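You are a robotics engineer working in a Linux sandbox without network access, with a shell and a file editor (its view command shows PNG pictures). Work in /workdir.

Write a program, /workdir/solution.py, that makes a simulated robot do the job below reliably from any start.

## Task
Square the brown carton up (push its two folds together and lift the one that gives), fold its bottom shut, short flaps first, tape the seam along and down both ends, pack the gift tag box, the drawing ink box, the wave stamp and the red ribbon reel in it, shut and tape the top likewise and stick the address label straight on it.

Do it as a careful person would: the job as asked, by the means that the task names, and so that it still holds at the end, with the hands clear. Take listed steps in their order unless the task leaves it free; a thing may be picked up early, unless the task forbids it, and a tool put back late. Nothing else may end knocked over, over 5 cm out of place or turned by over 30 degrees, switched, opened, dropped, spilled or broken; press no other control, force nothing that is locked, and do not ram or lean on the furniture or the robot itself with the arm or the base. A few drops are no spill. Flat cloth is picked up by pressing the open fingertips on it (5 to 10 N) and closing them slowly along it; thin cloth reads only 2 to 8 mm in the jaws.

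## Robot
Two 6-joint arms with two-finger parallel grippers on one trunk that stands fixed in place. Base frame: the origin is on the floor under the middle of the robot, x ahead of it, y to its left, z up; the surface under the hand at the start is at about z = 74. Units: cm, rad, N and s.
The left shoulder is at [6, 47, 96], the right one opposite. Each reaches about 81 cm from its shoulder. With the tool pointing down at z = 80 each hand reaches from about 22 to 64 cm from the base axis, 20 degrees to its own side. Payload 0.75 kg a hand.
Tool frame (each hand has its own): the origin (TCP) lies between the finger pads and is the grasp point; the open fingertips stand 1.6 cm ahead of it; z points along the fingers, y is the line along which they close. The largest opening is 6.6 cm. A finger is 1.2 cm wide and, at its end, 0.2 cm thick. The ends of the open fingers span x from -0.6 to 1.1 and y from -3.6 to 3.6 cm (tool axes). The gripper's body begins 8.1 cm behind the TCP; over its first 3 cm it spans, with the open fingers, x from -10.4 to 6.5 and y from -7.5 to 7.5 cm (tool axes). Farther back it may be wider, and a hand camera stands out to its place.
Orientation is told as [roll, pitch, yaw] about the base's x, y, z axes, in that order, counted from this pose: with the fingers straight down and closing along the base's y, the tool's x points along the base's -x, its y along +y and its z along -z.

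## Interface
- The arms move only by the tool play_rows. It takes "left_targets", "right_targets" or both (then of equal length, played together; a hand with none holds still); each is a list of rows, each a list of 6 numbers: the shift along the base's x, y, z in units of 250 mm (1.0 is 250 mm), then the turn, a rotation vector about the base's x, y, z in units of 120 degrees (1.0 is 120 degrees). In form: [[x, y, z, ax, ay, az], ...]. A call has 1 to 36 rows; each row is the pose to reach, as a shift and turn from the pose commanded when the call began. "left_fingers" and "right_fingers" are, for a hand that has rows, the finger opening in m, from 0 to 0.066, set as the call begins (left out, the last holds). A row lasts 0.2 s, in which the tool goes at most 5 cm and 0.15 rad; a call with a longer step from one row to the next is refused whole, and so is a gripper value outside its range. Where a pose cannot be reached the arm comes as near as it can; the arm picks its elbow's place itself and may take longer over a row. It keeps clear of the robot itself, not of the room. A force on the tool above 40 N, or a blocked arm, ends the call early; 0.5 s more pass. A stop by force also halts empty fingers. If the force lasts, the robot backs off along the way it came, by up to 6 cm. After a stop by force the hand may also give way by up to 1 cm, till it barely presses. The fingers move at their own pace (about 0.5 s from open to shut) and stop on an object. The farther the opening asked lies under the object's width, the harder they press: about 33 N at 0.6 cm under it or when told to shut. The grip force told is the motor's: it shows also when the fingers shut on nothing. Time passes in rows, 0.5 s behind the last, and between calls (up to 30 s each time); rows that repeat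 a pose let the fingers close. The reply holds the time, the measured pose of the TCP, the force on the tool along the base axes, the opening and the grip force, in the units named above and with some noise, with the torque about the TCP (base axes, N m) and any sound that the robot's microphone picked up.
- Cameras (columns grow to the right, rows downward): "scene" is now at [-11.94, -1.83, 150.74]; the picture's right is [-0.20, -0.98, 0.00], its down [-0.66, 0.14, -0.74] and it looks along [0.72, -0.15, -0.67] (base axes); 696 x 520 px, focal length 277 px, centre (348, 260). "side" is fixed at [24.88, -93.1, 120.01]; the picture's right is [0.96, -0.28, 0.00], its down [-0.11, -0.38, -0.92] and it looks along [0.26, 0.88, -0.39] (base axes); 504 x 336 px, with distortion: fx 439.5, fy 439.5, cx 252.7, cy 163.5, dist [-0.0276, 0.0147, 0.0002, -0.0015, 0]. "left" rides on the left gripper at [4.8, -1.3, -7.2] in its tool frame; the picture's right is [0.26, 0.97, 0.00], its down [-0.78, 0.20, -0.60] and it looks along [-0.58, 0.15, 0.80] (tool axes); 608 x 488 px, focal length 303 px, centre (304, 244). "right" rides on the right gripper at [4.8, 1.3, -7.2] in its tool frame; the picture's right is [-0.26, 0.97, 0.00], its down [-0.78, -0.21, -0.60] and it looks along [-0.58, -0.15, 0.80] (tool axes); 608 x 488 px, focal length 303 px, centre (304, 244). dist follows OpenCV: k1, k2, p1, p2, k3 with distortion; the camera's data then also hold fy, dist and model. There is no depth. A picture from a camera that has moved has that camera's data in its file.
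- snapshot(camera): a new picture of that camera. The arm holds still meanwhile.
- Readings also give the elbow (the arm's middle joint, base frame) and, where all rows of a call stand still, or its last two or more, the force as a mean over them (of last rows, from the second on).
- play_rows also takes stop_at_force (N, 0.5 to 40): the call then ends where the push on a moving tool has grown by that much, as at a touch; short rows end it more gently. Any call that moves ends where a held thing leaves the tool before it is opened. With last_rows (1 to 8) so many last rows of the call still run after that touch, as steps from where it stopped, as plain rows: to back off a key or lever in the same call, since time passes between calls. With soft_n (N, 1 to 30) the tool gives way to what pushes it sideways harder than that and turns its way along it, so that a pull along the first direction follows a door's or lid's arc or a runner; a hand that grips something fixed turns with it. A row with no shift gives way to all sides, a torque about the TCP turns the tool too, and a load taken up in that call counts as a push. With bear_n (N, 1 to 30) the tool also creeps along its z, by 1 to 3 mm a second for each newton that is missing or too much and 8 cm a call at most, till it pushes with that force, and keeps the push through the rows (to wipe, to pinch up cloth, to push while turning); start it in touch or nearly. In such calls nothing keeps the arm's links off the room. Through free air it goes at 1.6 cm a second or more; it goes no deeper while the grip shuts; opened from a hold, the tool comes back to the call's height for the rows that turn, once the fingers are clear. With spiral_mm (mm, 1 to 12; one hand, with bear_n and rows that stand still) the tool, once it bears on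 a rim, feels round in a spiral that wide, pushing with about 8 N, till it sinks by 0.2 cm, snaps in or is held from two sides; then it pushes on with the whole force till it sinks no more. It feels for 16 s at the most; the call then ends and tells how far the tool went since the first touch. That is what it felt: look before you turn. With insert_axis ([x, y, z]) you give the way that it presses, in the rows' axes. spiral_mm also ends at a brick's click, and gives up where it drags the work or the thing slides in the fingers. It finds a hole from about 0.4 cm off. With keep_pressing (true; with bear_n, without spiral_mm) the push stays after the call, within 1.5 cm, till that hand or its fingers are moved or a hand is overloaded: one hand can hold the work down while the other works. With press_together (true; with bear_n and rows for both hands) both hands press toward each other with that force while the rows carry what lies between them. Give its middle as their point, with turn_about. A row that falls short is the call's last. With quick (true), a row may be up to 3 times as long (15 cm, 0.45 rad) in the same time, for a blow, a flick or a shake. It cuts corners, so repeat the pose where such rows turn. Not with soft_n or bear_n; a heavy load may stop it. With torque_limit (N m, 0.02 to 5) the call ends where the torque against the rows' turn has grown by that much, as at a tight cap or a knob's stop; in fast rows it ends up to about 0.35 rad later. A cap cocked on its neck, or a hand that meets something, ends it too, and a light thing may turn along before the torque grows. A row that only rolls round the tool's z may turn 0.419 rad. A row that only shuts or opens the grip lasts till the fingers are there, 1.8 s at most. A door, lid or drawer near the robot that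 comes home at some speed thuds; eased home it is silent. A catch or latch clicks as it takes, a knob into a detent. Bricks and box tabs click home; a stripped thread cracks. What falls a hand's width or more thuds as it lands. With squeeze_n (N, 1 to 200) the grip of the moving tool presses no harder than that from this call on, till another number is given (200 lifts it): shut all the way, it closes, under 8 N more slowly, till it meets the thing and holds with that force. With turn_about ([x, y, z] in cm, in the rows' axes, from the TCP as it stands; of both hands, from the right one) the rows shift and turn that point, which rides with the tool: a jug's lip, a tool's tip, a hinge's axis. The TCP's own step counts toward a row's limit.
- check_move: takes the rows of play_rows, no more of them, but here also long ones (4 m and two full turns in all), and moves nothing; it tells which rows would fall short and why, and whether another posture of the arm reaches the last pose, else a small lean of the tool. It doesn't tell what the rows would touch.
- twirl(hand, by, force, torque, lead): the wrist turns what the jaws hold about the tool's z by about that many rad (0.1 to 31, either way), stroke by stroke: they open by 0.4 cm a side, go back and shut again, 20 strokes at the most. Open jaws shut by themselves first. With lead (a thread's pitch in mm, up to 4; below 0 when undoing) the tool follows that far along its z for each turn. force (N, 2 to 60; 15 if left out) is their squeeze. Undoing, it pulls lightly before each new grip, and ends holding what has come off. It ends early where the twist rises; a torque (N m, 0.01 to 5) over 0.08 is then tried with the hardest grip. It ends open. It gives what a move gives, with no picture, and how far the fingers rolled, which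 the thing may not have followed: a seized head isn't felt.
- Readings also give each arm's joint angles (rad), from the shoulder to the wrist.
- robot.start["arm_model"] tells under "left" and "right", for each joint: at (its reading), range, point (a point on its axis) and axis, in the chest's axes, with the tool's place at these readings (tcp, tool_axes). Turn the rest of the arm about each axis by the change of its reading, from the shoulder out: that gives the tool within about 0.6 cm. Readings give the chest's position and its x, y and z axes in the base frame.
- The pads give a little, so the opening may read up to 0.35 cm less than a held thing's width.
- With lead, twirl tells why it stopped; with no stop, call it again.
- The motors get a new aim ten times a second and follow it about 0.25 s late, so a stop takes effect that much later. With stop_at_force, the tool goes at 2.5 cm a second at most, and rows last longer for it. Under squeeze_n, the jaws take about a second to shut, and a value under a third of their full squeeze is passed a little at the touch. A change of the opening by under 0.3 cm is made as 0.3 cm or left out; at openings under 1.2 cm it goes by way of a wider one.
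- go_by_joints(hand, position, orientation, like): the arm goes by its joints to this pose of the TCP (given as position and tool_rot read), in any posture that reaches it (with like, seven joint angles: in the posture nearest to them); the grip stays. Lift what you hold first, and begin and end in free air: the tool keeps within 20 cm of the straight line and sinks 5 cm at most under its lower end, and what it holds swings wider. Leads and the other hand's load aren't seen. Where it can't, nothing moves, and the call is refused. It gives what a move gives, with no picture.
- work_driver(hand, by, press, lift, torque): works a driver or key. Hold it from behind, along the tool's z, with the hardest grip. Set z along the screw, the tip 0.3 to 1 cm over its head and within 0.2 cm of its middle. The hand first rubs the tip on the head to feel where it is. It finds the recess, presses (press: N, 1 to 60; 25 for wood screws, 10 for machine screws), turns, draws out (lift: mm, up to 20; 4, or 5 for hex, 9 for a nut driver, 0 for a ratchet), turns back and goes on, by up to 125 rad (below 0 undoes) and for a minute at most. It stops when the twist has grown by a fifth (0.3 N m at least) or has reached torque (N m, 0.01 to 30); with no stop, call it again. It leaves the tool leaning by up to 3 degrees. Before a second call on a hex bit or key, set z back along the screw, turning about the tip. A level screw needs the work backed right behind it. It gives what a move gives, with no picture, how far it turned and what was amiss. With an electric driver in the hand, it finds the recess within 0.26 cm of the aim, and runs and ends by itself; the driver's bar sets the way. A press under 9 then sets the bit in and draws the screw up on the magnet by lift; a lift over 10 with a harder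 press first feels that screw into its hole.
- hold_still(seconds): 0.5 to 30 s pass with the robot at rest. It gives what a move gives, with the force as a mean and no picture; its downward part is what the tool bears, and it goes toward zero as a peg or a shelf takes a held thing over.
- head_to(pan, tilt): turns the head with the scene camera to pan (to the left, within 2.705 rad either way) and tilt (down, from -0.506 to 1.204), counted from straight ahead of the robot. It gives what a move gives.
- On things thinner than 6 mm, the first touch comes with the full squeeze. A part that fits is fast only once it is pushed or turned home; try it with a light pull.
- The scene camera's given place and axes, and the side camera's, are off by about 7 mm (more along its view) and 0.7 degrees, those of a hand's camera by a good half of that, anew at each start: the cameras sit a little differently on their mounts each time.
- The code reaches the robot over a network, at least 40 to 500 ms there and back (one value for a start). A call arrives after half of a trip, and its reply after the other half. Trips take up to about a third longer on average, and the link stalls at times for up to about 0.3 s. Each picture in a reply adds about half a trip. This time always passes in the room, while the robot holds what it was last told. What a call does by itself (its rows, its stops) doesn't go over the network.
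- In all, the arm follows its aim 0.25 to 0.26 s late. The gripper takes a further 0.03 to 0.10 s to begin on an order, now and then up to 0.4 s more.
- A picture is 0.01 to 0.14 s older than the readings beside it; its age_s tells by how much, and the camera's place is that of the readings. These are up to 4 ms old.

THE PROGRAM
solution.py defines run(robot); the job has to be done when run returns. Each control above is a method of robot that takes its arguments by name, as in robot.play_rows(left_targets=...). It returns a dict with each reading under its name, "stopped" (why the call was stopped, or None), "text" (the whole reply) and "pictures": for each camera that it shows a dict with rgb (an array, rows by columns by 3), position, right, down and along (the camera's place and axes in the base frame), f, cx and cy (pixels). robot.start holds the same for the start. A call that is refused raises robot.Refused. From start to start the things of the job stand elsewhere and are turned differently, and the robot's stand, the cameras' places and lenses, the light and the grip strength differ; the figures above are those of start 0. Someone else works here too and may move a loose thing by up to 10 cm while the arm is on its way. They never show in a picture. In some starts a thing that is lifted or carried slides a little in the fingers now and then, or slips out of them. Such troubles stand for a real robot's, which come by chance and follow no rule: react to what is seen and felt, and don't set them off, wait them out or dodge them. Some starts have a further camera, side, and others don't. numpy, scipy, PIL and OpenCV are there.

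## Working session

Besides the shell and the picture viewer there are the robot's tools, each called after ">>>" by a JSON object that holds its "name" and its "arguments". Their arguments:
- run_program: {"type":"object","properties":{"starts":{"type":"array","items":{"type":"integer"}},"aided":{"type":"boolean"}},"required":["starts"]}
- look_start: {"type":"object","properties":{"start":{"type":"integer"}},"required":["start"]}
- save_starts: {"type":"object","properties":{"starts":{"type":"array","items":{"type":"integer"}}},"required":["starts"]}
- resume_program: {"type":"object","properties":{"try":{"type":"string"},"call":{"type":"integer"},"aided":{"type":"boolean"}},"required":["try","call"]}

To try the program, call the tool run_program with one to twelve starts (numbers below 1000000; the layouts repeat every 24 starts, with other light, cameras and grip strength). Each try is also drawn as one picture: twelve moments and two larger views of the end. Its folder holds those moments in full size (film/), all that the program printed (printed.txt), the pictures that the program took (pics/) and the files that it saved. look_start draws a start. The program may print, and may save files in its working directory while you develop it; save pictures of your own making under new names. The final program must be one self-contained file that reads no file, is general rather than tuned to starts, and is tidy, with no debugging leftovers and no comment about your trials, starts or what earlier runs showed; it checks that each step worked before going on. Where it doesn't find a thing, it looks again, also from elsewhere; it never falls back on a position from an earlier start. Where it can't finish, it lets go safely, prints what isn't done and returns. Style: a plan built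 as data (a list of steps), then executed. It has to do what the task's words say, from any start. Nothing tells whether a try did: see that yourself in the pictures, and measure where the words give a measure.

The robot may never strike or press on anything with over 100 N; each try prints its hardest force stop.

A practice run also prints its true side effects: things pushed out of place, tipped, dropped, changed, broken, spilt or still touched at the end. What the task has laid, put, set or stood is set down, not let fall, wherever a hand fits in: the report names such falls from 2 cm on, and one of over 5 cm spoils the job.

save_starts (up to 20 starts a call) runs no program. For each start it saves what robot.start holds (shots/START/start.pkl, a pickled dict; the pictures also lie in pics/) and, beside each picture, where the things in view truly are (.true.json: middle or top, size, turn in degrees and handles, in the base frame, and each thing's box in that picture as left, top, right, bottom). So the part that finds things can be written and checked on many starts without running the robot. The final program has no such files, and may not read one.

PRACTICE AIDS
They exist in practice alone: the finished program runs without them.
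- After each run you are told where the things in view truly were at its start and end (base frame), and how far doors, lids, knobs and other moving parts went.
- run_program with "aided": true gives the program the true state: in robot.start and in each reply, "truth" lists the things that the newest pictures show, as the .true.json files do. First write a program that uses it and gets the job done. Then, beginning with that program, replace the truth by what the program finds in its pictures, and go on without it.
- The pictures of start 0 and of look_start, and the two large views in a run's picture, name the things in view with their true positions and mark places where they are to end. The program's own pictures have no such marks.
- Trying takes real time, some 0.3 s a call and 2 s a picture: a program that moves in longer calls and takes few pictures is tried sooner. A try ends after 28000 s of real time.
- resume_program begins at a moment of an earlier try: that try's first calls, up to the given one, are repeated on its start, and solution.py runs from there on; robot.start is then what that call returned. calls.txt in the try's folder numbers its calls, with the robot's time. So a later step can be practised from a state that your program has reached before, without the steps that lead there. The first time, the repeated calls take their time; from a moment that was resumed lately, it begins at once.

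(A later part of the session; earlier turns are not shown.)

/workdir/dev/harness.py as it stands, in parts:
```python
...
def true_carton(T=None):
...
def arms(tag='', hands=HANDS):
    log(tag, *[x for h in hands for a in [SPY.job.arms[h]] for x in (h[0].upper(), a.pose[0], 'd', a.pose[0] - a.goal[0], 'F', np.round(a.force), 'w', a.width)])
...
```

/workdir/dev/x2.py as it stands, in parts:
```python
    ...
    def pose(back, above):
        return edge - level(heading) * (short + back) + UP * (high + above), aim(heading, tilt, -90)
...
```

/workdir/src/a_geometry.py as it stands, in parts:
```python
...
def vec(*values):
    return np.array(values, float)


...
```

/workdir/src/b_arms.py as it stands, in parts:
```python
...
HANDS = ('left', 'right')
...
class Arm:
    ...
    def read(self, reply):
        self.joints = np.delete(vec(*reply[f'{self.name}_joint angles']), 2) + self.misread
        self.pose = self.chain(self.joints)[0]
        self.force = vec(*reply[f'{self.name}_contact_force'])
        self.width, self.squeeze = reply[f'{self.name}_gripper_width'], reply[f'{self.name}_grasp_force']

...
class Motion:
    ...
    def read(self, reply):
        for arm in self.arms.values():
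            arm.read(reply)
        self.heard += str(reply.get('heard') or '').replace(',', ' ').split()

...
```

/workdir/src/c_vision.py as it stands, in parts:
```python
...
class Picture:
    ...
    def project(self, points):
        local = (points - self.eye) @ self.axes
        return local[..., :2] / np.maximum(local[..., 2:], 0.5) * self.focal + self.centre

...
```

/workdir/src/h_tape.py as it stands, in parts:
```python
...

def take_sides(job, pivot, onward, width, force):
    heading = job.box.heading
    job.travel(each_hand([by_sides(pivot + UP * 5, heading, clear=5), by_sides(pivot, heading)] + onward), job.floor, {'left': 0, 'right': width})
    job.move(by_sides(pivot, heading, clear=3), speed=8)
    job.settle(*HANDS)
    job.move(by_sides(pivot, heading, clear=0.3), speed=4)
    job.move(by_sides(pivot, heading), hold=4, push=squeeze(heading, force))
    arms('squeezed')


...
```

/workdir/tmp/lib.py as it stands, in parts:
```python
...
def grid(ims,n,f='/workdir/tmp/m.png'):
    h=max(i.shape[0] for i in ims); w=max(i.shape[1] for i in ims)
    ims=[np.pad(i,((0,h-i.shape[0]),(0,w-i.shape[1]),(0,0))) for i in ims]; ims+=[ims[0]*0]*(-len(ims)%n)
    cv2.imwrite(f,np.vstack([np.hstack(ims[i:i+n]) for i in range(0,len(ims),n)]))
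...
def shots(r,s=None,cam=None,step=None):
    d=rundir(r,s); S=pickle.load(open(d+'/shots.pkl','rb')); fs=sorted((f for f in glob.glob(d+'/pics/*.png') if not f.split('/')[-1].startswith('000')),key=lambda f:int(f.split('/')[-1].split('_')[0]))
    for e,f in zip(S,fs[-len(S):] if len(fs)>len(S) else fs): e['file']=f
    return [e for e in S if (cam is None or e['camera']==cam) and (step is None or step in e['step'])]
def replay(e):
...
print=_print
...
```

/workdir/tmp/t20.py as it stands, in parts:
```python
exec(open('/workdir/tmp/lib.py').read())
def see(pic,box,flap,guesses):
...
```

>>> {"name": "run_program", "arguments": {"starts": [5,7,29,31,53,55,77,79], "aided": true}}

```text
start 5: the program ran to its end; ended at 75 s after 68 calls; force stops 0; side effects: none; picture: runs/089_start5/film.png
truly, at the start (base frame, cm): gift tag box middle [40.3, 1.5, 75.5], turned 177.0 degrees; brown carton inside top [48.5, -14.0, 81.3], turned -90.0 degrees; drawing ink box middle [41.3, 17.5, 76.7], turned 27.0 degrees; wave stamp middle [52.2, 1.8, 75.3], turned -128.0 degrees; red ribbon reel middle [53.4, 12.2, 75.2], turned 11.0 degrees; address label middle [65.5, 9.0, 81.5], turned -90.0 degrees; brown carton back bottom flap middle [44.4, -28.0, 75.1], turned to 0.0 degrees (shut 90.0, open 0.0); brown carton front bottom flap middle [44.4, -14.0, 74.2], turned to 0.0 degrees (shut 90.0, open 0.0); brown carton left bottom flap middle [44.8, -11.0, 74.8], turned to 0.0 degrees (shut 90.0, open 0.0); brown carton back wall middle [53.0, -28.0, 75.1], turned to 178.0 degrees (shut 90.0, open 0.0); brown carton left wall middle [53.0, -11.0, 74.8], turned to 2.0 degrees (shut 90.0, open 0.0); brown carton back top flap middle [61.6, -28.0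, 75.1], turned to 0.0 degrees (shut 90.0, open 0.0); brown carton front top flap middle [61.6, -14.0, 74.2], turned to 0.0 degrees (shut 90.0, open 0.0); brown carton left top flap middle [61.2, -11.0, 74.8], turned to 0.0 degrees (shut 90.0, open 0.0); blue tape gun middle [56.4, -49.3, 76.9], turned 5.0 degrees
truly, at the end (base frame, cm): gift tag box middle [40.3, 1.5, 75.5], turned 177.0 degrees; brown carton inside top [48.5, -14.0, 81.3], turned -90.0 degrees; drawing ink box middle [41.3, 17.5, 76.7], turned 27.0 degrees; wave stamp middle [52.2, 1.8, 75.3], turned -128.0 degrees; red ribbon reel middle [53.4, 12.2, 75.2], turned 11.0 degrees; address label middle [62.1, 9.1, 81.2], turned -82.0 degrees; label feeder middle [68.1, 9.0, 77.7], turned -90.0 degrees; brown carton left bottom flap middle [44.8, -11.0, 74.8], turned to 0.0 degrees (shut 90.0, open 0.0); brown carton left wall middle [53.0, -11.0, 74.8], turned to 2.0 degrees (shut 90.0, open 0.0); brown carton left top flap middle [61.2, -11.0, 74.8], turned to 0.0 degrees (shut 90.0, open 0.0); brown carton front bottom flap middle [44.4, -14.0, 74.2], turned to 0.0 degrees (shut 90.0, open 0.0); brown carton front top flap middle [61.6, -14.0, 74.2], turned to 0.0 degrees (shut 90.0, open 0.0); blue tape gun middle [56.4, -49.3, 76.9], turned 5.0 degrees; brown carton right bottom flap middle [44.8, -31.0, 74.4], turned to -0.0 degrees (shut 90.0, open 0.0); brown carton back bottom flap middle [44.4, -28.0, 75.1], turned to 0.0 degrees (shut 90.0, open 0.0); brown carton right wall middle [53.0, -31.0, 74.4], turned to 2.0 degrees (shut 90.0, open 0.0)
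truly, parts that move: brown carton back bottom flap turns from 90 (shut) to 0 (open) degrees: 0 at the start, 0 to 0 on the way, 0 at the end; brown carton front bottom flap turns from 90 (shut) to 0 (open) degrees: 0 at the start, 0 to 0 on the way, 0 at the end; brown carton left bottom flap turns from 90 (shut) to 0 (open) degrees: 0 at the start, 0 to 0 on the way, 0 at the end; brown carton back wall turns from 90 (shut) to 0 (open) degrees: 178 at the start, 178 to 178 on the way, 178 at the end; brown carton left wall turns from 90 (shut) to 0 (open) degrees: 2 at the start, 2 to 2 on the way, 2 at the end; brown carton back top flap turns from 90 (shut) to 0 (open) degrees: 0 at the start, 0 to 0 on the way, 0 at the end; brown carton front top flap turns from 90 (shut) to 0 (open) degrees: 0 at the start, 0 to 0 on the way, 0 at the end; brown carton left top flap turns from 90 (shut) to 0 (open) degrees: 0 at the start, 0 to 0 on the way, 0 at the end
All steps are done.
pictures 23 last step: label x 68

start 7: the program ran to its end; ended at 80 s after 62 calls; force stops 0; side effects: order label is still touched; picture: runs/089_start7/film.png
truly, at the start (base frame, cm): brown carton middle [48.0, -14.0, 74.2], turned -90.0 degrees; gift tag box middle [39.5, 2.1, 75.5], turned -118.0 degrees; brown carton inside top [43.5, -14.0, 81.3], turned -90.0 degrees; drawing ink box middle [33.8, 16.5, 76.7], turned 167.0 degrees; wave stamp middle [50.3, 2.7, 75.3], turned 9.0 degrees; red ribbon reel middle [52.0, 18.0, 75.2], turned 92.0 degrees; address label middle [60.5, 9.0, 81.5], turned -90.0 degrees; brown carton left bottom flap middle [39.8, -11.0, 74.8], turned to 0.0 degrees (shut 90.0, open 0.0); brown carton front bottom flap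 middle [39.4, -14.0, 74.2], turned to 0.0 degrees (shut 90.0, open 0.0); brown carton back bottom flap middle [39.4, -28.0, 75.1], turned to 0.0 degrees (shut 90.0, open 0.0); brown carton left wall middle [48.0, -11.0, 74.8], turned to 2.0 degrees (shut 90.0, open 0.0); brown carton right bottom flap middle [39.8, -31.0, 74.4], turned to -0.0 degrees (shut 90.0, open 0.0); brown carton back wall middle [48.0, -28.0, 75.1], turned to 178.0 degrees (shut 90.0, open 0.0); brown carton right wall middle [48.0, -31.0, 74.4], turned to 2.0 degrees (shut 90.0, open 0.0); brown carton left top flap middle [56.2, -11.0, 74.8], turned to 0.0 degrees (shut 90.0, open 0.0); brown carton front top flap middle [56.6, -14.0, 74.2], turned to 0.0 degrees (shut 90.0, open 0.0)
truly, at the end (base frame, cm): gift tag box middle [39.5, 2.1, 75.5], turned -118.0 degrees; brown carton inside top [43.5, -14.0, 81.3], turned -90.0 degrees; drawing ink box middle [33.8, 16.5, 76.7], turned 167.0 degrees; wave stamp middle [50.3, 2.7, 75.3], turned 9.0 degrees; red ribbon reel middle [52.0, 18.0, 75.2], turned 92.0 degrees; address label middle [48.9, 9.2, 92.6], turned -90.0 degrees; label feeder middle [63.1, 9.0, 77.7], turned -90.0 degrees; brown carton left bottom flap middle [39.8, -11.0, 74.8], turned to 0.0 degrees (shut 90.0, open 0.0); brown carton left wall middle [48.0, -11.0, 74.8], turned to 2.0 degrees (shut 90.0, open 0.0); brown carton left top flap middle [56.2, -11.0, 74.8], turned to 0.0 degrees (shut 90.0, open 0.0); brown carton front bottom flap middle [39.4, -14.0, 74.2], turned to 0.0 degrees (shut 90.0, open 0.0); blue tape gun middle [51.4, -49.3, 76.9], turned 5.0 degrees; brown carton front top flap middle [56.6, -14.0, 74.2], turned to 0.0 degrees (shut 90.0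, open 0.0); brown carton right bottom flap middle [39.8, -31.0, 74.4], turned to -0.0 degrees (shut 90.0, open 0.0); brown carton back bottom flap middle [39.4, -28.0, 75.1], turned to 0.0 degrees (shut 90.0, open 0.0); brown carton right wall middle [48.0, -31.0, 74.4], turned to 2.0 degrees (shut 90.0, open 0.0)
truly, parts that move: brown carton left bottom flap turns from 90 (shut) to 0 (open) degrees: 0 at the start, 0 to 0 on the way, 0 at the end; brown carton front bottom flap turns from 90 (shut) to 0 (open) degrees: 0 at the start, 0 to 0 on the way, 0 at the end; brown carton back bottom flap turns from 90 (shut) to 0 (open) degrees: 0 at the start, 0 to 0 on the way, 0 at the end; brown carton left wall turns from 90 (shut) to 0 (open) degrees: 2 at the start, 2 to 2 on the way, 2 at the end; brown carton right bottom flap turns from 90 (shut) to 0 (open) degrees: -0 at the start, -0 to -0 on the way, -0 at the end; brown carton back wall turns from 90 (shut) to 0 (open) degrees: 178 at the start, 178 to 178 on the way, 178 at the end; brown carton right wall turns from 90 (shut) to 0 (open) degrees: 2 at the start, 2 to 2 on the way, 2 at the end; brown carton left top flap turns from 90 (shut) to 0 (open) degrees: 0 at the start, 0 to 0 on the way, 0 at the end
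All steps are done.
pictures 23 last step: label x 62

start 29: the program ran to its end; ended at 94 s after 68 calls; force stops 0; side effects: order label is still touched; picture: runs/089_start29/film.png
truly, at the start (base frame, cm): gift tag box middle [40.3, 1.5, 75.5], turned 177.0 degrees; brown carton inside top [48.5, -14.0, 81.3], turned -90.0 degrees; drawing ink box middle [41.3, 17.5, 76.7], turned 27.0 degrees; wave stamp middle [52.2, 1.8, 75.3], turned -128.0 degrees; red ribbon reel middle [53.4, 12.2, 75.2], turned 11.0 degrees; address label middle [65.5, 9.0, 81.5], turned -90.0 degrees; brown carton back bottom flap middle [44.4, -28.0, 75.1], turned to 0.0 degrees (shut 90.0, open 0.0); brown carton right bottom flap middle [44.8, -31.0, 74.4], turned to -0.0 degrees (shut 90.0, open 0.0); brown carton front bottom flap middle [44.4, -14.0, 74.2], turned to 0.0 degrees (shut 90.0, open 0.0); brown carton left bottom flap middle [44.8, -11.0, 74.8], turned to 0.0 degrees (shut 90.0, open 0.0); brown carton back wall middle [53.0, -28.0, 75.1], turned to 178.0 degrees (shut 90.0, open 0.0); brown carton right wall middle [53.0, -31.0, 74.4], turned to 2.0 degrees (shut 90.0, open 0.0); brown carton left wall middle [53.0, -11.0, 74.8], turned to 2.0 degrees (shut 90.0, open 0.0); brown carton back top flap middle [61.6, -28.0, 75.1], turned to 0.0 degrees (shut 90.0, open 0.0); brown carton right top flap middle [61.2, -31.0, 74.4], turned to -0.0 degrees (shut 90.0, open 0.0); brown carton front top flap middle [61.6, -14.0, 74.2], turned to 0.0 degrees (shut 90.0, open 0.0)
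truly, at the end (base frame, cm): gift tag box middle [40.3, 1.5, 75.5], turned 177.0 degrees; brown carton inside top [48.5, -14.0, 81.3], turned -90.0 degrees; drawing ink box middle [41.3, 17.5, 76.7], turned 27.0 degrees; wave stamp middle [52.2, 1.8, 75.3], turned -128.0 degrees; red ribbon reel middle [53.4, 12.2, 75.2], turned 11.0 degrees; address label middle [53.7, 9.0, 93.1], turned -90.0 degrees; label feeder middle [68.1, 9.0, 77.7], turned -90.0 degrees; brown carton left bottom flap middle [44.8, -11.0, 74.8], turned to 0.0 degrees (shut 90.0, open 0.0); brown carton left wall middle [53.0, -11.0, 74.8], turned to 2.0 degrees (shut 90.0, open 0.0); brown carton front bottom flap middle [44.4, -14.0, 74.2], turned to 0.0 degrees (shut 90.0, open 0.0); brown carton left top flap middle [61.2, -11.0, 74.8], turned to 0.0 degrees (shut 90.0, open 0.0); brown carton front top flap middle [61.6, -14.0, 74.2], turned to 0.0 degrees (shut 90.0, open 0.0); blue tape gun middle [56.4, -49.3, 76.9], turned 5.0 degrees; brown carton right bottom flap middle [44.8, -31.0, 74.4], turned to -0.0 degrees (shut 90.0, open 0.0); brown carton back bottom flap middle [44.4, -28.0, 75.1], turned to 0.0 degrees (shut 90.0, open 0.0); brown carton right wall middle [53.0, -31.0, 74.4], turned to 2.0 degrees (shut 90.0, open 0.0)
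truly, parts that move: brown carton back bottom flap turns from 90 (shut) to 0 (open) degrees: 0 at the start, 0 to 0 on the way, 0 at the end; brown carton right bottom flap turns from 90 (shut) to 0 (open) degrees: -0 at the start, -0 to -0 on the way, -0 at the end; brown carton front bottom flap turns from 90 (shut) to 0 (open) degrees: 0 at the start, 0 to 0 on the way, 0 at the end; brown carton left bottom flap turns from 90 (shut) to 0 (open) degrees: 0 at the start, 0 to 0 on the way, 0 at the end; brown carton back wall turns from 90 (shut) to 0 (open) degrees: 178 at the start, 178 to 178 on the way, 178 at the end; brown carton right wall turns from 90 (shut) to 0 (open) degrees: 2 at the start, 2 to 2 on the way, 2 at the end; brown carton left wall turns from 90 (shut) to 0 (open) degrees: 2 at the start, 2 to 2 on the way, 2 at the end; brown carton back top flap turns from 90 (shut) to 0 (open) degrees: 0 at the start, 0 to 0 on the way, 0 at the end
All steps are done.
pictures 23 last step: label x 68

start 31: the program ran to its end; ended at 68 s after 62 calls; force stops 0; side effects: order label is still touched; picture: runs/089_start31/film.png
truly, at the start (base frame, cm): brown carton middle [48.0, -14.0, 74.2], turned -90.0 degrees; gift tag box middle [39.5, 2.1, 75.5], turned -118.0 degrees; brown carton inside top [43.5, -14.0, 81.3], turned -90.0 degrees; drawing ink box middle [33.8, 16.5, 76.7], turned 167.0 degrees; wave stamp middle [50.3, 2.7, 75.3], turned 9.0 degrees; red ribbon reel middle [52.0, 18.0, 75.2], turned 92.0 degrees; address label middle [60.5, 9.0, 81.5], turned -90.0 degrees; brown carton back bottom flap middle [39.4, -28.0, 75.1], turned to 0.0 degrees (shut 90.0, open 0.0); brown carton front bottom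 flap middle [39.4, -14.0, 74.2], turned to 0.0 degrees (shut 90.0, open 0.0); brown carton left bottom flap middle [39.8, -11.0, 74.8], turned to 0.0 degrees (shut 90.0, open 0.0); brown carton right bottom flap middle [39.8, -31.0, 74.4], turned to -0.0 degrees (shut 90.0, open 0.0); brown carton back wall middle [48.0, -28.0, 75.1], turned to 178.0 degrees (shut 90.0, open 0.0); brown carton left wall middle [48.0, -11.0, 74.8], turned to 2.0 degrees (shut 90.0, open 0.0); brown carton back top flap middle [56.6, -28.0, 75.1], turned to 0.0 degrees (shut 90.0, open 0.0); brown carton front top flap middle [56.6, -14.0, 74.2], turned to 0.0 degrees (shut 90.0, open 0.0); brown carton left top flap middle [56.2, -11.0, 74.8], turned to 0.0 degrees (shut 90.0, open 0.0)
truly, at the end (base frame, cm): brown carton middle [48.0, -14.0, 74.2], turned -90.0 degrees; gift tag box middle [39.5, 2.1, 75.5], turned -118.0 degrees; brown carton inside top [43.5, -14.0, 81.3], turned -90.0 degrees; drawing ink box middle [33.8, 16.5, 76.7], turned 167.0 degrees; wave stamp middle [50.3, 2.7, 75.3], turned 9.0 degrees; red ribbon reel middle [52.0, 18.0, 75.2], turned 92.0 degrees; address label middle [48.9, 9.2, 93.2], turned -90.0 degrees; label feeder middle [63.1, 9.0, 77.7], turned -90.0 degrees; brown carton left bottom flap middle [39.8, -11.0, 74.8], turned to 0.0 degrees (shut 90.0, open 0.0); brown carton left wall middle [48.0, -11.0, 74.8], turned to 2.0 degrees (shut 90.0, open 0.0); brown carton left top flap middle [56.2, -11.0, 74.8], turned to 0.0 degrees (shut 90.0, open 0.0); brown carton front bottom flap middle [39.4, -14.0, 74.2], turned to 0.0 degrees (shut 90.0, open 0.0); blue tape gun middle [51.4, -49.3, 76.9], turned 5.0 degrees; brown carton front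 top flap middle [56.6, -14.0, 74.2], turned to 0.0 degrees (shut 90.0, open 0.0); brown carton right bottom flap middle [39.8, -31.0, 74.4], turned to -0.0 degrees (shut 90.0, open 0.0); brown carton back bottom flap middle [39.4, -28.0, 75.1], turned to 0.0 degrees (shut 90.0, open 0.0)
truly, parts that move: brown carton back bottom flap turns from 90 (shut) to 0 (open) degrees: 0 at the start, 0 to 0 on the way, 0 at the end; brown carton front bottom flap turns from 90 (shut) to 0 (open) degrees: 0 at the start, 0 to 0 on the way, 0 at the end; brown carton left bottom flap turns from 90 (shut) to 0 (open) degrees: 0 at the start, 0 to 0 on the way, 0 at the end; brown carton right bottom flap turns from 90 (shut) to 0 (open) degrees: -0 at the start, -0 to -0 on the way, -0 at the end; brown carton back wall turns from 90 (shut) to 0 (open) degrees: 178 at the start, 178 to 178 on the way, 178 at the end; brown carton left wall turns from 90 (shut) to 0 (open) degrees: 2 at the start, 2 to 2 on the way, 2 at the end; brown carton back top flap turns from 90 (shut) to 0 (open) degrees: 0 at the start, 0 to 0 on the way, 0 at the end; brown carton front top flap turns from 90 (shut) to 0 (open) degrees: 0 at the start, 0 to 0 on the way, 0 at the end
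All steps are done.
pictures 23 last step: label x 62

start 53: the program ran to its end; ended at 103 s after 66 calls; force stops 0; side effects: order label is still touched; picture: runs/089_start53/film.png
truly, at the start (base frame, cm): gift tag box middle [40.3, 1.5, 75.5], turned 177.0 degrees; brown carton inside top [48.5, -14.0, 81.3], turned -90.0 degrees; drawing ink box middle [41.3, 17.5, 76.7], turned 27.0 degrees; wave stamp middle [52.2, 1.8, 75.3], turned -128.0 degrees; red ribbon reel middle [53.4, 12.2, 75.2], turned 11.0 degrees; address label middle [65.5, 9.0, 81.5], turned -90.0 degrees; brown carton front bottom flap middle [44.4, -14.0, 74.2], turned to 0.0 degrees (shut 90.0, open 0.0); brown carton back bottom flap middle [44.4, -28.0, 75.1], turned to 0.0 degrees (shut 90.0, open 0.0); brown carton left bottom flap middle [44.8, -11.0, 74.8], turned to 0.0 degrees (shut 90.0, open 0.0); brown carton left wall middle [53.0, -11.0, 74.8], turned to 2.0 degrees (shut 90.0, open 0.0); brown carton back wall middle [53.0, -28.0, 75.1], turned to 178.0 degrees (shut 90.0, open 0.0); brown carton left top flap middle [61.2, -11.0, 74.8], turned to 0.0 degrees (shut 90.0, open 0.0); brown carton front top flap middle [61.6, -14.0, 74.2], turned to 0.0 degrees (shut 90.0, open 0.0); brown carton back top flap middle [61.6, -28.0, 75.1], turned to 0.0 degrees (shut 90.0, open 0.0); blue tape gun middle [56.4, -49.3, 76.9], turned 5.0 degrees
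truly, at the end (base frame, cm): gift tag box middle [40.3, 1.5, 75.5], turned 177.0 degrees; brown carton inside top [48.5, -14.0, 81.3], turned -90.0 degrees; drawing ink box middle [41.3, 17.5, 76.7], turned 27.0 degrees; wave stamp middle [52.2, 1.8, 75.3], turned -128.0 degrees; red ribbon reel middle [53.4, 12.2, 75.2], turned 11.0 degrees; address label middle [53.6, 9.1, 92.7], turned -91.0 degrees; label feeder middle [68.1, 9.0, 77.7], turned -90.0 degrees; brown carton left bottom flap middle [44.8, -11.0, 74.8], turned to 0.0 degrees (shut 90.0, open 0.0); brown carton left wall middle [53.0, -11.0, 74.8], turned to 2.0 degrees (shut 90.0, open 0.0); brown carton front bottom flap middle [44.4, -14.0, 74.2], turned to 0.0 degrees (shut 90.0, open 0.0); brown carton left top flap middle [61.2, -11.0, 74.8], turned to 0.0 degrees (shut 90.0, open 0.0); brown carton front top flap middle [61.6, -14.0, 74.2], turned to 0.0 degrees (shut 90.0, open 0.0); blue tape gun middle [56.4, -49.3, 76.9], turned 5.0 degrees; brown carton right bottom flap middle [44.8, -31.0, 74.4], turned to -0.0 degrees (shut 90.0, open 0.0); brown carton back bottom flap middle [44.4, -28.0, 75.1], turned to 0.0 degrees (shut 90.0, open 0.0); brown carton right wall middle [53.0, -31.0, 74.4], turned to 2.0 degrees (shut 90.0, open 0.0)
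truly, parts that move: brown carton front bottom flap turns from 90 (shut) to 0 (open) degrees: 0 at the start, 0 to 0 on the way, 0 at the end; brown carton back bottom flap turns from 90 (shut) to 0 (open) degrees: 0 at the start, 0 to 0 on the way, 0 at the end; brown carton left bottom flap turns from 90 (shut) to 0 (open) degrees: 0 at the start, 0 to 0 on the way, 0 at the end; brown carton left wall turns from 90 (shut) to 0 (open) degrees: 2 at the start, 2 to 2 on the way, 2 at the end; brown carton back wall turns from 90 (shut) to 0 (open) degrees: 178 at the start, 178 to 178 on the way, 178 at the end; brown carton left top flap turns from 90 (shut) to 0 (open) degrees: 0 at the start, 0 to 0 on the way, 0 at the end; brown carton front top flap turns from 90 (shut) to 0 (open) degrees: 0 at the start, 0 to 0 on the way, 0 at the end; brown carton back top flap turns from 90 (shut) to 0 (open) degrees: 0 at the start, 0 to 0 on the way, 0 at the end
All steps are done.
pictures 23 last step: label x 66

start 55: the program ran to its end; ended at 80 s after 64 calls; force stops 0; side effects: order label is still touched; picture: runs/089_start55/film.png
truly, at the start (base frame, cm): brown carton middle [48.0, -14.0, 74.2], turned -90.0 degrees; gift tag box middle [39.5, 2.1, 75.5], turned -118.0 degrees; brown carton inside top [43.5, -14.0, 81.3], turned -90.0 degrees; drawing ink box middle [33.8, 16.5, 76.7], turned 167.0 degrees; wave stamp middle [50.3, 2.7, 75.3], turned 9.0 degrees; red ribbon reel middle [52.0, 18.0, 75.2], turned 92.0 degrees; address label middle [60.5, 9.0, 81.5], turned -90.0 degrees; brown carton back bottom flap middle [39.4, -28.0, 75.1], turned to 0.0 degrees (shut 90.0, open 0.0); brown carton front bottom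 flap middle [39.4, -14.0, 74.2], turned to 0.0 degrees (shut 90.0, open 0.0); brown carton left bottom flap middle [39.8, -11.0, 74.8], turned to 0.0 degrees (shut 90.0, open 0.0); brown carton right bottom flap middle [39.8, -31.0, 74.4], turned to -0.0 degrees (shut 90.0, open 0.0); brown carton back wall middle [48.0, -28.0, 75.1], turned to 178.0 degrees (shut 90.0, open 0.0); brown carton left wall middle [48.0, -11.0, 74.8], turned to 2.0 degrees (shut 90.0, open 0.0); brown carton back top flap middle [56.6, -28.0, 75.1], turned to 0.0 degrees (shut 90.0, open 0.0); brown carton left top flap middle [56.2, -11.0, 74.8], turned to 0.0 degrees (shut 90.0, open 0.0); brown carton front top flap middle [56.6, -14.0, 74.2], turned to 0.0 degrees (shut 90.0, open 0.0)
truly, at the end (base frame, cm): brown carton middle [48.0, -14.0, 74.2], turned -90.0 degrees; gift tag box middle [39.5, 2.1, 75.5], turned -118.0 degrees; brown carton inside top [43.5, -14.0, 81.3], turned -90.0 degrees; drawing ink box middle [33.8, 16.5, 76.7], turned 167.0 degrees; wave stamp middle [50.3, 2.7, 75.3], turned 9.0 degrees; red ribbon reel middle [52.0, 18.0, 75.2], turned 92.0 degrees; address label middle [48.4, 8.8, 93.6], turned -90.0 degrees; label feeder middle [63.1, 9.0, 77.7], turned -90.0 degrees; brown carton left bottom flap middle [39.8, -11.0, 74.8], turned to 0.0 degrees (shut 90.0, open 0.0); brown carton left wall middle [48.0, -11.0, 74.8], turned to 2.0 degrees (shut 90.0, open 0.0); brown carton front bottom flap middle [39.4, -14.0, 74.2], turned to 0.0 degrees (shut 90.0, open 0.0); brown carton left top flap middle [56.2, -11.0, 74.8], turned to 0.0 degrees (shut 90.0, open 0.0); blue tape gun middle [51.4, -49.3, 76.9], turned 5.0 degrees; brown carton front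 top flap middle [56.6, -14.0, 74.2], turned to 0.0 degrees (shut 90.0, open 0.0); brown carton right bottom flap middle [39.8, -31.0, 74.4], turned to -0.0 degrees (shut 90.0, open 0.0); brown carton back bottom flap middle [39.4, -28.0, 75.1], turned to 0.0 degrees (shut 90.0, open 0.0)
truly, parts that move: brown carton back bottom flap turns from 90 (shut) to 0 (open) degrees: 0 at the start, 0 to 0 on the way, 0 at the end; brown carton front bottom flap turns from 90 (shut) to 0 (open) degrees: 0 at the start, 0 to 0 on the way, 0 at the end; brown carton left bottom flap turns from 90 (shut) to 0 (open) degrees: 0 at the start, 0 to 0 on the way, 0 at the end; brown carton right bottom flap turns from 90 (shut) to 0 (open) degrees: -0 at the start, -0 to -0 on the way, -0 at the end; brown carton back wall turns from 90 (shut) to 0 (open) degrees: 178 at the start, 178 to 178 on the way, 178 at the end; brown carton left wall turns from 90 (shut) to 0 (open) degrees: 2 at the start, 2 to 2 on the way, 2 at the end; brown carton back top flap turns from 90 (shut) to 0 (open) degrees: 0 at the start, 0 to 0 on the way, 0 at the end; brown carton left top flap turns from 90 (shut) to 0 (open) degrees: 0 at the start, 0 to 0 on the way, 0 at the end
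All steps are done.
pictures 23 last step: label x 64

start 77: the program ran to its end; ended at 70 s after 65 calls; force stops 0; side effects: order label is still touched; picture: runs/089_start77/film.png
truly, at the start (base frame, cm): gift tag box middle [40.3, 1.5, 75.5], turned 177.0 degrees; brown carton inside top [48.5, -14.0, 81.3], turned -90.0 degrees; drawing ink box middle [41.3, 17.5, 76.7], turned 27.0 degrees; wave stamp middle [52.2, 1.8, 75.3], turned -128.0 degrees; red ribbon reel middle [53.4, 12.2, 75.2], turned 11.0 degrees; address label middle [65.5, 9.0, 81.5], turned -90.0 degrees; brown carton back bottom flap middle [44.4, -28.0, 75.1], turned to 0.0 degrees (shut 90.0, open 0.0); brown carton right bottom flap middle [44.8, -31.0, 74.4], turned to -0.0 degrees (shut 90.0, open 0.0); brown carton front bottom flap middle [44.4, -14.0, 74.2], turned to 0.0 degrees (shut 90.0, open 0.0); brown carton back wall middle [53.0, -28.0, 75.1], turned to 178.0 degrees (shut 90.0, open 0.0); brown carton left bottom flap middle [44.8, -11.0, 74.8], turned to 0.0 degrees (shut 90.0, open 0.0); brown carton right wall middle [53.0, -31.0, 74.4], turned to 2.0 degrees (shut 90.0, open 0.0); brown carton left wall middle [53.0, -11.0, 74.8], turned to 2.0 degrees (shut 90.0, open 0.0); brown carton back top flap middle [61.6, -28.0, 75.1], turned to 0.0 degrees (shut 90.0, open 0.0); brown carton front top flap middle [61.6, -14.0, 74.2], turned to 0.0 degrees (shut 90.0, open 0.0); brown carton left top flap middle [61.2, -11.0, 74.8], turned to 0.0 degrees (shut 90.0, open 0.0)
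truly, at the end (base frame, cm): gift tag box middle [40.3, 1.5, 75.5], turned 177.0 degrees; brown carton inside top [48.5, -14.0, 81.3], turned -90.0 degrees; drawing ink box middle [41.3, 17.5, 76.7], turned 27.0 degrees; wave stamp middle [52.2, 1.8, 75.3], turned -128.0 degrees; red ribbon reel middle [53.4, 12.2, 75.2], turned 11.0 degrees; address label middle [53.9, 9.3, 92.9], turned -90.0 degrees; label feeder middle [68.1, 9.0, 77.7], turned -90.0 degrees; brown carton left bottom flap middle [44.8, -11.0, 74.8], turned to 0.0 degrees (shut 90.0, open 0.0); brown carton left wall middle [53.0, -11.0, 74.8], turned to 2.0 degrees (shut 90.0, open 0.0); brown carton left top flap middle [61.2, -11.0, 74.8], turned to 0.0 degrees (shut 90.0, open 0.0); brown carton front bottom flap middle [44.4, -14.0, 74.2], turned to 0.0 degrees (shut 90.0, open 0.0); brown carton front top flap middle [61.6, -14.0, 74.2], turned to 0.0 degrees (shut 90.0, open 0.0); blue tape gun middle [56.4, -49.3, 76.9], turned 5.0 degrees; brown carton right bottom flap middle [44.8, -31.0, 74.4], turned to -0.0 degrees (shut 90.0, open 0.0); brown carton back bottom flap middle [44.4, -28.0, 75.1], turned to 0.0 degrees (shut 90.0, open 0.0); brown carton right wall middle [53.0, -31.0, 74.4], turned to 2.0 degrees (shut 90.0, open 0.0)
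truly, parts that move: brown carton back bottom flap turns from 90 (shut) to 0 (open) degrees: 0 at the start, 0 to 0 on the way, 0 at the end; brown carton right bottom flap turns from 90 (shut) to 0 (open) degrees: -0 at the start, -0 to -0 on the way, -0 at the end; brown carton front bottom flap turns from 90 (shut) to 0 (open) degrees: 0 at the start, 0 to 0 on the way, 0 at the end; brown carton back wall turns from 90 (shut) to 0 (open) degrees: 178 at the start, 178 to 178 on the way, 178 at the end; brown carton left bottom flap turns from 90 (shut) to 0 (open) degrees: 0 at the start, 0 to 0 on the way, 0 at the end; brown carton right wall turns from 90 (shut) to 0 (open) degrees: 2 at the start, 2 to 2 on the way, 2 at the end; brown carton left wall turns from 90 (shut) to 0 (open) degrees: 2 at the start, 2 to 2 on the way, 2 at the end; brown carton back top flap turns from 90 (shut) to 0 (open) degrees: 0 at the start, 0 to 0 on the way, 0 at the end
All steps are done.
pictures 23 last step: label x 65

start 79: the program ran to its end; ended at 73 s after 63 calls; force stops 0; side effects: order label is still touched; picture: runs/089_start79/film.png
truly, at the start (base frame, cm): gift tag box middle [39.5, 2.1, 75.5], turned -118.0 degrees; brown carton inside top [43.5, -14.0, 81.3], turned -90.0 degrees; drawing ink box middle [33.8, 16.5, 76.7], turned 167.0 degrees; wave stamp middle [50.3, 2.7, 75.3], turned 9.0 degrees; red ribbon reel middle [52.0, 18.0, 75.2], turned 92.0 degrees; address label middle [60.5, 9.0, 81.5], turned -90.0 degrees; brown carton left bottom flap middle [39.8, -11.0, 74.8], turned to 0.0 degrees (shut 90.0, open 0.0); brown carton front bottom flap middle [39.4, -14.0, 74.2], turned to 0.0 degrees (shut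 90.0, open 0.0); brown carton back bottom flap middle [39.4, -28.0, 75.1], turned to 0.0 degrees (shut 90.0, open 0.0); brown carton right bottom flap middle [39.8, -31.0, 74.4], turned to -0.0 degrees (shut 90.0, open 0.0); brown carton left wall middle [48.0, -11.0, 74.8], turned to 2.0 degrees (shut 90.0, open 0.0); brown carton back wall middle [48.0, -28.0, 75.1], turned to 178.0 degrees (shut 90.0, open 0.0); brown carton right wall middle [48.0, -31.0, 74.4], turned to 2.0 degrees (shut 90.0, open 0.0); brown carton left top flap middle [56.2, -11.0, 74.8], turned to 0.0 degrees (shut 90.0, open 0.0); brown carton front top flap middle [56.6, -14.0, 74.2], turned to 0.0 degrees (shut 90.0, open 0.0); brown carton back top flap middle [56.6, -28.0, 75.1], turned to 0.0 degrees (shut 90.0, open 0.0)
truly, at the end (base frame, cm): gift tag box middle [39.5, 2.1, 75.5], turned -118.0 degrees; brown carton inside top [43.5, -14.0, 81.3], turned -90.0 degrees; drawing ink box middle [33.8, 16.5, 76.7], turned 167.0 degrees; wave stamp middle [50.3, 2.7, 75.3], turned 9.0 degrees; red ribbon reel middle [52.0, 18.0, 75.2], turned 92.0 degrees; address label middle [49.0, 9.5, 93.2], turned -90.0 degrees; label feeder middle [63.1, 9.0, 77.7], turned -90.0 degrees; brown carton left bottom flap middle [39.8, -11.0, 74.8], turned to 0.0 degrees (shut 90.0, open 0.0); brown carton left wall middle [48.0, -11.0, 74.8], turned to 2.0 degrees (shut 90.0, open 0.0); brown carton left top flap middle [56.2, -11.0, 74.8], turned to 0.0 degrees (shut 90.0, open 0.0); brown carton front bottom flap middle [39.4, -14.0, 74.2], turned to 0.0 degrees (shut 90.0, open 0.0); blue tape gun middle [51.4, -49.3, 76.9], turned 5.0 degrees; brown carton front top flap middle [56.6, -14.0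, 74.2], turned to 0.0 degrees (shut 90.0, open 0.0); brown carton right bottom flap middle [39.8, -31.0, 74.4], turned to -0.0 degrees (shut 90.0, open 0.0); brown carton back bottom flap middle [39.4, -28.0, 75.1], turned to 0.0 degrees (shut 90.0, open 0.0); brown carton right wall middle [48.0, -31.0, 74.4], turned to 2.0 degrees (shut 90.0, open 0.0)
truly, parts that move: brown carton left bottom flap turns from 90 (shut) to 0 (open) degrees: 0 at the start, 0 to 0 on the way, 0 at the end; brown carton front bottom flap turns from 90 (shut) to 0 (open) degrees: 0 at the start, 0 to 0 on the way, 0 at the end; brown carton back bottom flap turns from 90 (shut) to 0 (open) degrees: 0 at the start, 0 to 0 on the way, 0 at the end; brown carton right bottom flap turns from 90 (shut) to 0 (open) degrees: -0 at the start, -0 to -0 on the way, -0 at the end; brown carton left wall turns from 90 (shut) to 0 (open) degrees: 2 at the start, 2 to 2 on the way, 2 at the end; brown carton back wall turns from 90 (shut) to 0 (open) degrees: 178 at the start, 178 to 178 on the way, 178 at the end; brown carton right wall turns from 90 (shut) to 0 (open) degrees: 2 at the start, 2 to 2 on the way, 2 at the end; brown carton left top flap turns from 90 (shut) to 0 (open) degrees: 0 at the start, 0 to 0 on the way, 0 at the end
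All steps are done.
pictures 23 last step: label x 63
```

```bash
cd /workdir; for s in 5 7 29 31 53 55 77 79; do echo == $s; sed -n '/ open d/,$p' runs/089_start$s/log.txt | grep -v '#\| 4 d\| 6 d\| 9 d\|open' | cut -d' ' -f2- | sed 's/\. / /g; s/\.\]/]/g; s/\.0,/,/' | cut -c1-82 | awk -v s=$s 's==5 || NR==1 || NR==3 || NR==5 || /STOP/'; done
```

```text
== 5
shut d [0 -0 0.1] F [-6 5 5] w 0.2 [0 0 0.1] (-90, 0) [81.5, 81.7]
0.7 d [0.6 0.2 0.6] F [8 -5 3] w 0.0 [-0.2 0.1 0.8] (-90, 15) [81.5, 83.2]
1.4 d [0.6 0.3 0.7] F [7 -4 2] w 0.0 [-0.7 0.2 0.8] (-91, 13) [81.5, 83.2]
2.2 d [0.6 0.6 0.4] F [7 -4 0] w 0.0 [-1.4 0.2 0.6] (-92, 10) [81.5, 82.7]
STOP stopped in row 1 (left hand): the held thing left the tool; the commanded pos
3 d [-0 -0.3 0.7] F [3 -3 -4] w 0.0 [-3.4 0.1 -0.3] (-82, 3) [80.8, 81.7]
up d [0.3 -0.2 1] F [1 -1 -3] w 0.0 [-3.4 0.1 -0.3] (-82, 3) [80.8, 81.7]
== 7
shut d [0.1 -0.1 0.2] F [-10 8 7] w 0.2 [0 0 0.2] (-90, 0) [81.5, 81.9]
1.4 d [0.8 0.2 0.8] F [4 -4 1] w 0.0 [-0.8 0.3 1.1] (-90, 18) [81.5, 83.6]
3 d [0.1 -0 -0.2] F [2 -4 -4] w 0.0 [-3.6 0.1 1] (-90, 36) [80.3, 84.6]
== 29
shut d [0.1 -0.1 0.1] F [-6 4 6] w 0.0 [0.1 0 0.6] (-90, 0) [81.5, 82.7]
1.4 d [0.5 0.3 0.2] F [6 -3 0] w 0.0 [-1.1 0.4 1.1] (-90, 18) [81.5, 83.6]
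3 d [-0.1 0.1 -0.9] F [4 -5 -4] w 0.0 [-3.7 0.2 0.9] (-90, 36) [80.2, 84.5]
== 31
shut d [0.2 -0.1 0.3] F [-7 7 7] w 0.0 [0.1 0 0.6] (-90, 0) [81.5, 82.8]
1.4 d [0.7 0.4 0.2] F [5 -4 1] w 0.0 [-0.9 0.4 1.1] (-90, 19) [81.5, 83.7]
3 d [-0 0.1 -0.6] F [3 -4 -4] w 0.0 [-3.4 0.1 0.8] (-90, 28) [80.6, 83.9]
== 53
shut d [0.2 -0 0.3] F [-8 6 8] w 0.0 [0.1 0 0.6] (-90, 0) [81.5, 82.6]
1.4 d [0.3 0.4 -0.3] F [4 -5 -2] w 0.0 [-1 0.4 0.7] (-90, 12) [81.5, 82.9]
3 d [-0.1 0.2 -0.9] F [4 -4 -4] w 0.0 [-2.7 0.2 0.8] (-91, 4) [81.5, 83.2]
== 55
shut d [0.2 -0 0.2] F [-3 4 5] w 0.0 [0.1 0 0.7] (-90, 0) [81.5, 82.8]
1.4 d [0.2 0.1 -0.4] F [4 -5 -4] w 0.0 [-1.4 -0.1 0.7] (-91, 0) [81.5, 82.9]
3 d [-0.3 -0.2 -0.6] F [3 -6 -4] w 0.0 [-2.8 -0.2 1.1] (-91, 11) [81.5, 83.7]
== 77
shut d [0.1 -0.1 0.1] F [-7 6 4] w 0.0 [0 0 0.4] (-90, 0) [81.5, 82.2]
1.4 d [0.4 0.4 -0.3] F [6 -5 -1] w 0.0 [-1.1 0.5 0.5] (-90, 10) [81.5, 82.5]
3 d [-0 0 -0.9] F [4 -4 -5] w 0.0 [-3.2 0.1 0.5] (-91, 19) [80.9, 83.2]
== 79
shut d [0 -0 0.1] F [1 -2 3] w 0.0 [0 0 0.4] (-90, 0) [81.5, 82.2]
1.4 d [0.4 0.4 -0.1] F [8 -6 -4] w 0.0 [-1 0.5 0.4] (-90, 0) [81.5, 82.2]
3 d [-0.1 0.3 -0.5] F [3 -3 -4] w 0.0 [-3.1 0.4 0.1] (-90, 8) [81.2, 82.1]
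```

```bash
cd /workdir; for s in 10 2 3; do echo == $s; sed -n '/check the bottom tape$/,/#.* turn the carton over/p' runs/088_start$s/log.txt | grep -v 'box \[' | sed 's/ez \[[^]]*\]//; s/ th .*//; s/\. / /g; s/\.\]/]/g' | uniq | cut -c1-140 | head -$([ $s = 10 ] && echo 12 || echo 10); done
```

```text
== 10
753 #486 check the bottom tape
753 TRUE c [44.7 -8.2 86.1] ex -29.4 
770 squeezed L [47.9 -0.5 85.9] d [-0.1 -0.2 0.9] F [-0 4 -1] w 0.0 R [40 -16 84.3] d [-0.1 -0.3 -0.2] F [-4 -5 2] w 6.6
782 TRUE c [40.9 -14.7 86.1] ex -3.9 
797 squeezed L [41.3 -5.5 84.8] d [0.1 0.2 0.2] F [-3 9 2] w 0.0 R [40.6 -23.5 84.7] d [0.3 -0.1 0.1] F [-2 -7 1] w 6.6
809 TRUE c [40.9 -14.5 86.1] ex -3.8 
824 squeezed L [41 -5.5 85] d [-0.1 -0 0.4] F [-4 7 2] w 0.0 R [40.1 -23.4 84.6] d [-0.1 -0.2 0.1] F [-3 -4 2] w 6.6
835 TRUE c [40.8 -14.7 86.1] ex -3.8 
850 squeezed L [41 -5.7 85.1] d [0 0 0.5] F [-2 7 2] w 0.0 R [40 -23.6 84.4] d [-0.1 -0.2 -0.1] F [-4 -4 2] w 6.6
856 TROUBLE in turn the carton over : the carton does not come into place ['turn_over:2187', 'lift_box:2171', 'slide_box:2153']
868 TRUE c [40.8 -14.6 86.1] ex -4.1 
881 squeezed L [41.2 -5.5 84.5] d [0.3 0.1 -0.1] F [-4 10 3] w 0.0 R [40.4 -23.4 84.6] d [0.3 -0.2 0] F [-2 -5 1] w 6.6
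== 2
608 #443 check the bottom tape
608 TRUE c [43.4 -8.5 86.1] ex -27.2 
623 squeezed L [47.9 -0.5 86.2] d [0.9 0.2 1.2] F [2 5 1] w 0.0 R [39.7 -16.5 84.6] d [0.2 -0.1 -0] F [-5 -6 2] w 6.6
634 TRUE c [39.8 -14.7 86.1] ex -3.3 
646 squeezed L [40.1 -5.8 85.1] d [0.2 0.1 0.5] F [-3 8 2] w 0.0 R [39.3 -23.8 84.6] d [0.3 -0.3 0] F [-2 -5 2] w 6.6
657 TRUE c [39.8 -14.8 86.1] ex -3.3 
669 squeezed L [40.1 -5.7 85] d [0.2 0.2 0.4] F [-2 7 2] w 0.0 R [39.1 -23.8 84.5] d [0.1 -0.2 -0.1] F [-3 -4 2] w 6.6
680 TRUE c [39.8 -14.7 86.1] ex -3.7 
693 squeezed L [40.3 -5.5 84.9] d [0.4 0.3 0.3] F [-2 7 2] w 0.0 R [39 -23.6 84.6] d [0.1 -0.1 0.1] F [-4 -5 2] w 6.6
698 TROUBLE in turn the carton over : the carton does not come into place ['turn_over:2187', 'lift_box:2171', 'slide_box:2153']
== 3
747 #561 check the bottom tape
747 TRUE c [43.5 -11.4 86.1] ex -31.8 
759 squeezed L [47.6 -3.9 85.2] d [0.2 -0.1 0.3] F [-2 7 2] w 0.0 R [39 -19 84.6] d [0.2 -0.1 0.1] F [-3 -3 2] w 6.6
770 TRUE c [44.7 -14.8 86.1] ex -3.4 
783 squeezed L [45.3 -5.8 83.3] d [0.3 0.2 0.1] F [-3 15 2] w 0.0 R [44.5 -23.9 83.2] d [0.4 -0.1 -0] F [-4 -12 3] w 4.0
785 risen (np.float64(-0.3), 91, 95) (np.float64(-0.1), 92, 95) (np.float64(-0.0), 92, 95) (np.float64(8.6), 41, 74)
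785 TRUE c [44.1 -14.6 86.5] ex -4.5 
796 TRUE c [44.2 -14.6 86.1] ex -3.3 
807 squeezed L [44.8 -5.7 83.2] d [0.3 0 0] F [1 13 1] w 0.0 R [43.9 -23.8 83.2] d [0.2 -0.3 -0] F [-4 -14 1] w 4.0
809 risen (np.float64(4.0), 54, 95) (np.float64(4.1), 52, 95) (np.float64(4.8), 60, 94) (np.float64(5.0), 52, 93)
```

```bash
cd /workdir; f(){ awk -v a=$2 -v b=$3 '$2>=a && $2<=b' runs/088_start$1/trace.txt | sed 's/attempt>//; s/turn_over>//; s/lift_box>//; s/slide_box>//; s/take_sides/ts/; s/ w[0-9.]*//g' | cut -d' ' -f2- | cut -c1-135; }; f 10 768 775; echo; f 10 794 802; echo; f 3 781 786; echo; f 3 805 810; grep -h 'risen' runs/088_*/log.txt | sed 's/np.float64//g' | cut -c1-100
```

```text
768 ts>move L [48.2 0 85 ] d[-0.2 -0.2 0.6] F[-1 1 -2] R [40 -15.9 84.6] d[-0.1 -0.3 -0.1] F[-2 -2 2]
770 ts>move L [48 -0.2 85 ] d[-0.1 -0.2 0.9] F[-0 4 -1] R [40.1 -15.7 84.6] d[-0.1 -0.3 -0.2] F[-4 -5 2]
771 move L [46.7 -2 84.8] d[-0 -0.2 0.9] F[2 2 2] R [41 -18.6 84.6] d[-0.2 -0.2 -0.1] F[-3 -3 3]
772 move L [45.3 -4 84.7] d[0.1 -0 0.9] F[0 4 1] R [42 -21.3 84.6] d[-0.2 -0.1 0 ] F[-4 -3 2]
774 move L [43.7 -6.1 84.6] d[0.2 -0 0.7] F[1 2 1] R [43 -23.9 84.6] d[-0.3 -0.2 -0.1] F[-3 -3 2]
775 leave_sides>move L [43.8 -5.1 84.6] d[-0.1 -0.1 0 ] F[5 -4 -5] R [43 -24.9 84.6] d[-0.2 -0.2 -0.2] F[-0 0 1]

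794 ts>settle>stay L [41.3 -2.7 84.6] d[-0.1 0.1 0 ] F[4 -3 -4]
796 ts>move L [41.1 -5.4 84.6] d[-0.1 -0.1 0.6] F[-4 3 2] R [40.3 -23.7 84.6] d[0 0.2 0.2] F[-3 -1 2]
797 ts>move L [41.1 -5.7 84.6] d[0.1 0.2 0.2] F[-3 9 2] R [40.3 -23.4 84.6] d[0.3 -0.1 0.1] F[-2 -7 1]
798 move L [42 -5.8 84.6] d[0.3 0.2 0.4] F[-3 10 2] R [41.2 -23.6 84.6] d[0.1 -0 0.1] F[-4 -6 2]
799 move L [42.9 -6 84.6] d[0.3 0.2 0.5] F[-3 9 2] R [42.1 -23.7 84.6] d[0.2 0.1 0.1] F[-4 -5 3]
800 move L [43.7 -6.1 84.6] d[0.1 0.2 0.4] F[-5 8 3] R [43 -23.9 84.6] d[0.2 0 0.1] F[-4 -4 2]
802 leave_sides>move L [43.8 -5.1 84.6] d[-0.4 -0 -0.4] F[3 -3 -4] R [43 -24.9 84.6] d[0.1 0.4 0.2] F[-0 0 0]

782 ts>move L [45 -5.8 83.2] d[-0.1 0.1 0 ] F[-4 3 2] R [44.1 -24.1 83.2] d[0.2 0.1 -0 ] F[-3 -1 2]
783 ts>move L [44.9 -6.1 83.2] d[0.3 0.2 0.1] F[-3 15 2] R [44.1 -23.8 83.2] d[0.4 -0.1 -0 ] F[-4 -12 3]
785 move L [44.9 -6.1 90.5] d[-0 0.4 -1.1] F[7 7 -4] R [44.1 -23.8 90.5] d[0.3 0.1 -0.1] F[3 -11 -2]

805 ts>move L [44.5 -5.5 83.2] d[0.1 -0.1 -0 ] F[-4 3 2] R [43.7 -23.8 83.2] d[0 -0.1 -0.1] F[-3 -0 2]
807 ts>move L [44.5 -5.8 83.2] d[0.3 0 0 ] F[1 13 1] R [43.7 -23.5 83.2] d[0.2 -0.3 -0 ] F[-4 -14 1]
809 move L [44.5 -5.8 90.5] d[0.1 0.2 -1.3] F[7 9 -6] R [43.7 -23.5 90.5] d[0 0.1 -0.2] F[3 -13 -3]
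858 risen ((3.2), 40, 94) ((5.1), 49, 93) ((6.4), 58, 92) ((6.7), 55, 91)
783 risen ((3.8), 38, 96) ((6.2), 64, 96) ((6.4), 59, 96) ((6.6), 61, 96)
832 risen ((4.0), 53, 94) ((5.1), 61, 94) ((5.9), 63, 94) ((6.0), 63, 93)
806 risen ((-0.4), 75, 94) ((-0.3), 74, 94) ((6.3), 36, 81) ((6.4), 35, 81)
832 risen ((-0.3), 80, 94) ((-0.3), 79, 93) ((6.2), 39, 82) ((6.4), 37, 81)
858 risen ((-0.4), 87, 94) ((-0.4), 87, 94) ((6.3), 37, 81) ((6.4), 39, 81)
888 risen ((1.4), 30, 92) ((5.1), 52, 93) ((5.3), 57, 92) ((5.5), 58, 91)
744 risen ((3.9), 47, 97) ((6.1), 75, 96) ((6.2), 74, 96) ((6.3), 75, 96)
785 risen ((-0.3), 91, 95) ((-0.1), 92, 95) ((-0.0), 92, 95) ((8.6), 41, 74)
809 risen ((4.0), 54, 95) ((4.1), 52, 95) ((4.8), 60, 94) ((5.0), 52, 93)
830 risen ((3.1), 53, 96) ((5.1), 60, 95) ((5.8), 67, 94) ((5.9), 69, 94)
900 risen ((4.8), 65, 94) ((5.0), 64, 94) ((5.1), 64, 94) ((5.8), 66, 93)
808 risen ((-0.6), 95, 96) ((-0.3), 92, 95) ((-0.2), 93, 95) ((7.3), 35, 75)
836 risen ((-0.6), 95, 96) ((-0.4), 95, 96) ((-0.2), 95, 95) ((7.0), 37, 75)
995 risen ((2.7), 44, 95) ((5.1), 49, 95) ((6.0), 55, 94) ((6.1), 53, 94)
806 risen ((3.4), 37, 95) ((6.0), 53, 94) ((6.2), 54, 94) ((6.4), 52, 93)
```

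```bash
cd /workdir; python3 - <<'E'
exec(open('/workdir/tmp/lib.py').read())
ims=[]
for s,ts in ((16,(806,858,888)),(3,(785,809))):
    S=shots(88,s,'scene','turn the carton over')
    for t in ts:
        e=min(S,key=lambda e:abs(e['t']-t)); job,pic=replay(e); r=true_carton(e['truth'])
        c=pic.project(vec(43,-15,87)[None])[0].astype(int); im=cv2.imread(e['file'])[c[1]-55:c[1]+55,c[0]-75:c[0]+75]
        ims.append((255*(cv2.resize(im,None,fx=2.1,fy=2.1,interpolation=cv2.INTER_CUBIC)/255)**.7).astype(np.uint8))
        print(s,t,r[0],r[1][:,2],round(r[2]),r[3],[ (job.arms[h].pose[0]+job.arms[h].pose[1][:,2]*1.6).round(1) for h in HANDS])
grid(ims,5)
E
```

```text
16 806 [ 44.55 -15.06  86.13] [ 0.  0. -1.] 88 {'bb': 87, 'bt': 0, 'fb': 87, 'ft': 1, 'lb': 90, 'lt': 0} [array([44.9, -7.9, 90.3]), array([ 44.5, -22.6,  89.9])]
16 858 [ 44.49 -15.14  86.13] [ 0. -0. -1.] 88 {'bb': 87, 'bt': -1, 'fb': 87, 'ft': 1, 'lb': 90, 'lt': 0} [array([45.4, -8.1, 90.3]), array([ 44.4, -22.6,  89.7])]
16 888 [ 44.63 -14.83  92.2 ] [-0.01 -0.17 -0.99] 88 {'bb': 87, 'bt': -1, 'fb': 87, 'ft': 1, 'lb': 90, 'lt': 0} [array([44.6, -8.1, 88.6]), array([ 44.6, -22.6,  90. ])]
3 785 [ 44.13 -14.59  86.53] [-0.01 -0.06 -1.  ] 88 {'bb': 90, 'bt': 1, 'fb': 90, 'ft': 0, 'lb': 90, 'lt': -1} [array([45.1, -7.2, 88.8]), array([ 44.5, -22.1,  89.9])]
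3 809 [ 44.04 -14.04  91.3 ] [-0.01 -0.15 -0.99] 88 {'bb': 90, 'bt': 0, 'fb': 90, 'ft': 0, 'lb': 90, 'lt': -1} [array([44.8, -7. , 88.7]), array([ 43.8, -21.9,  89.9])]
```

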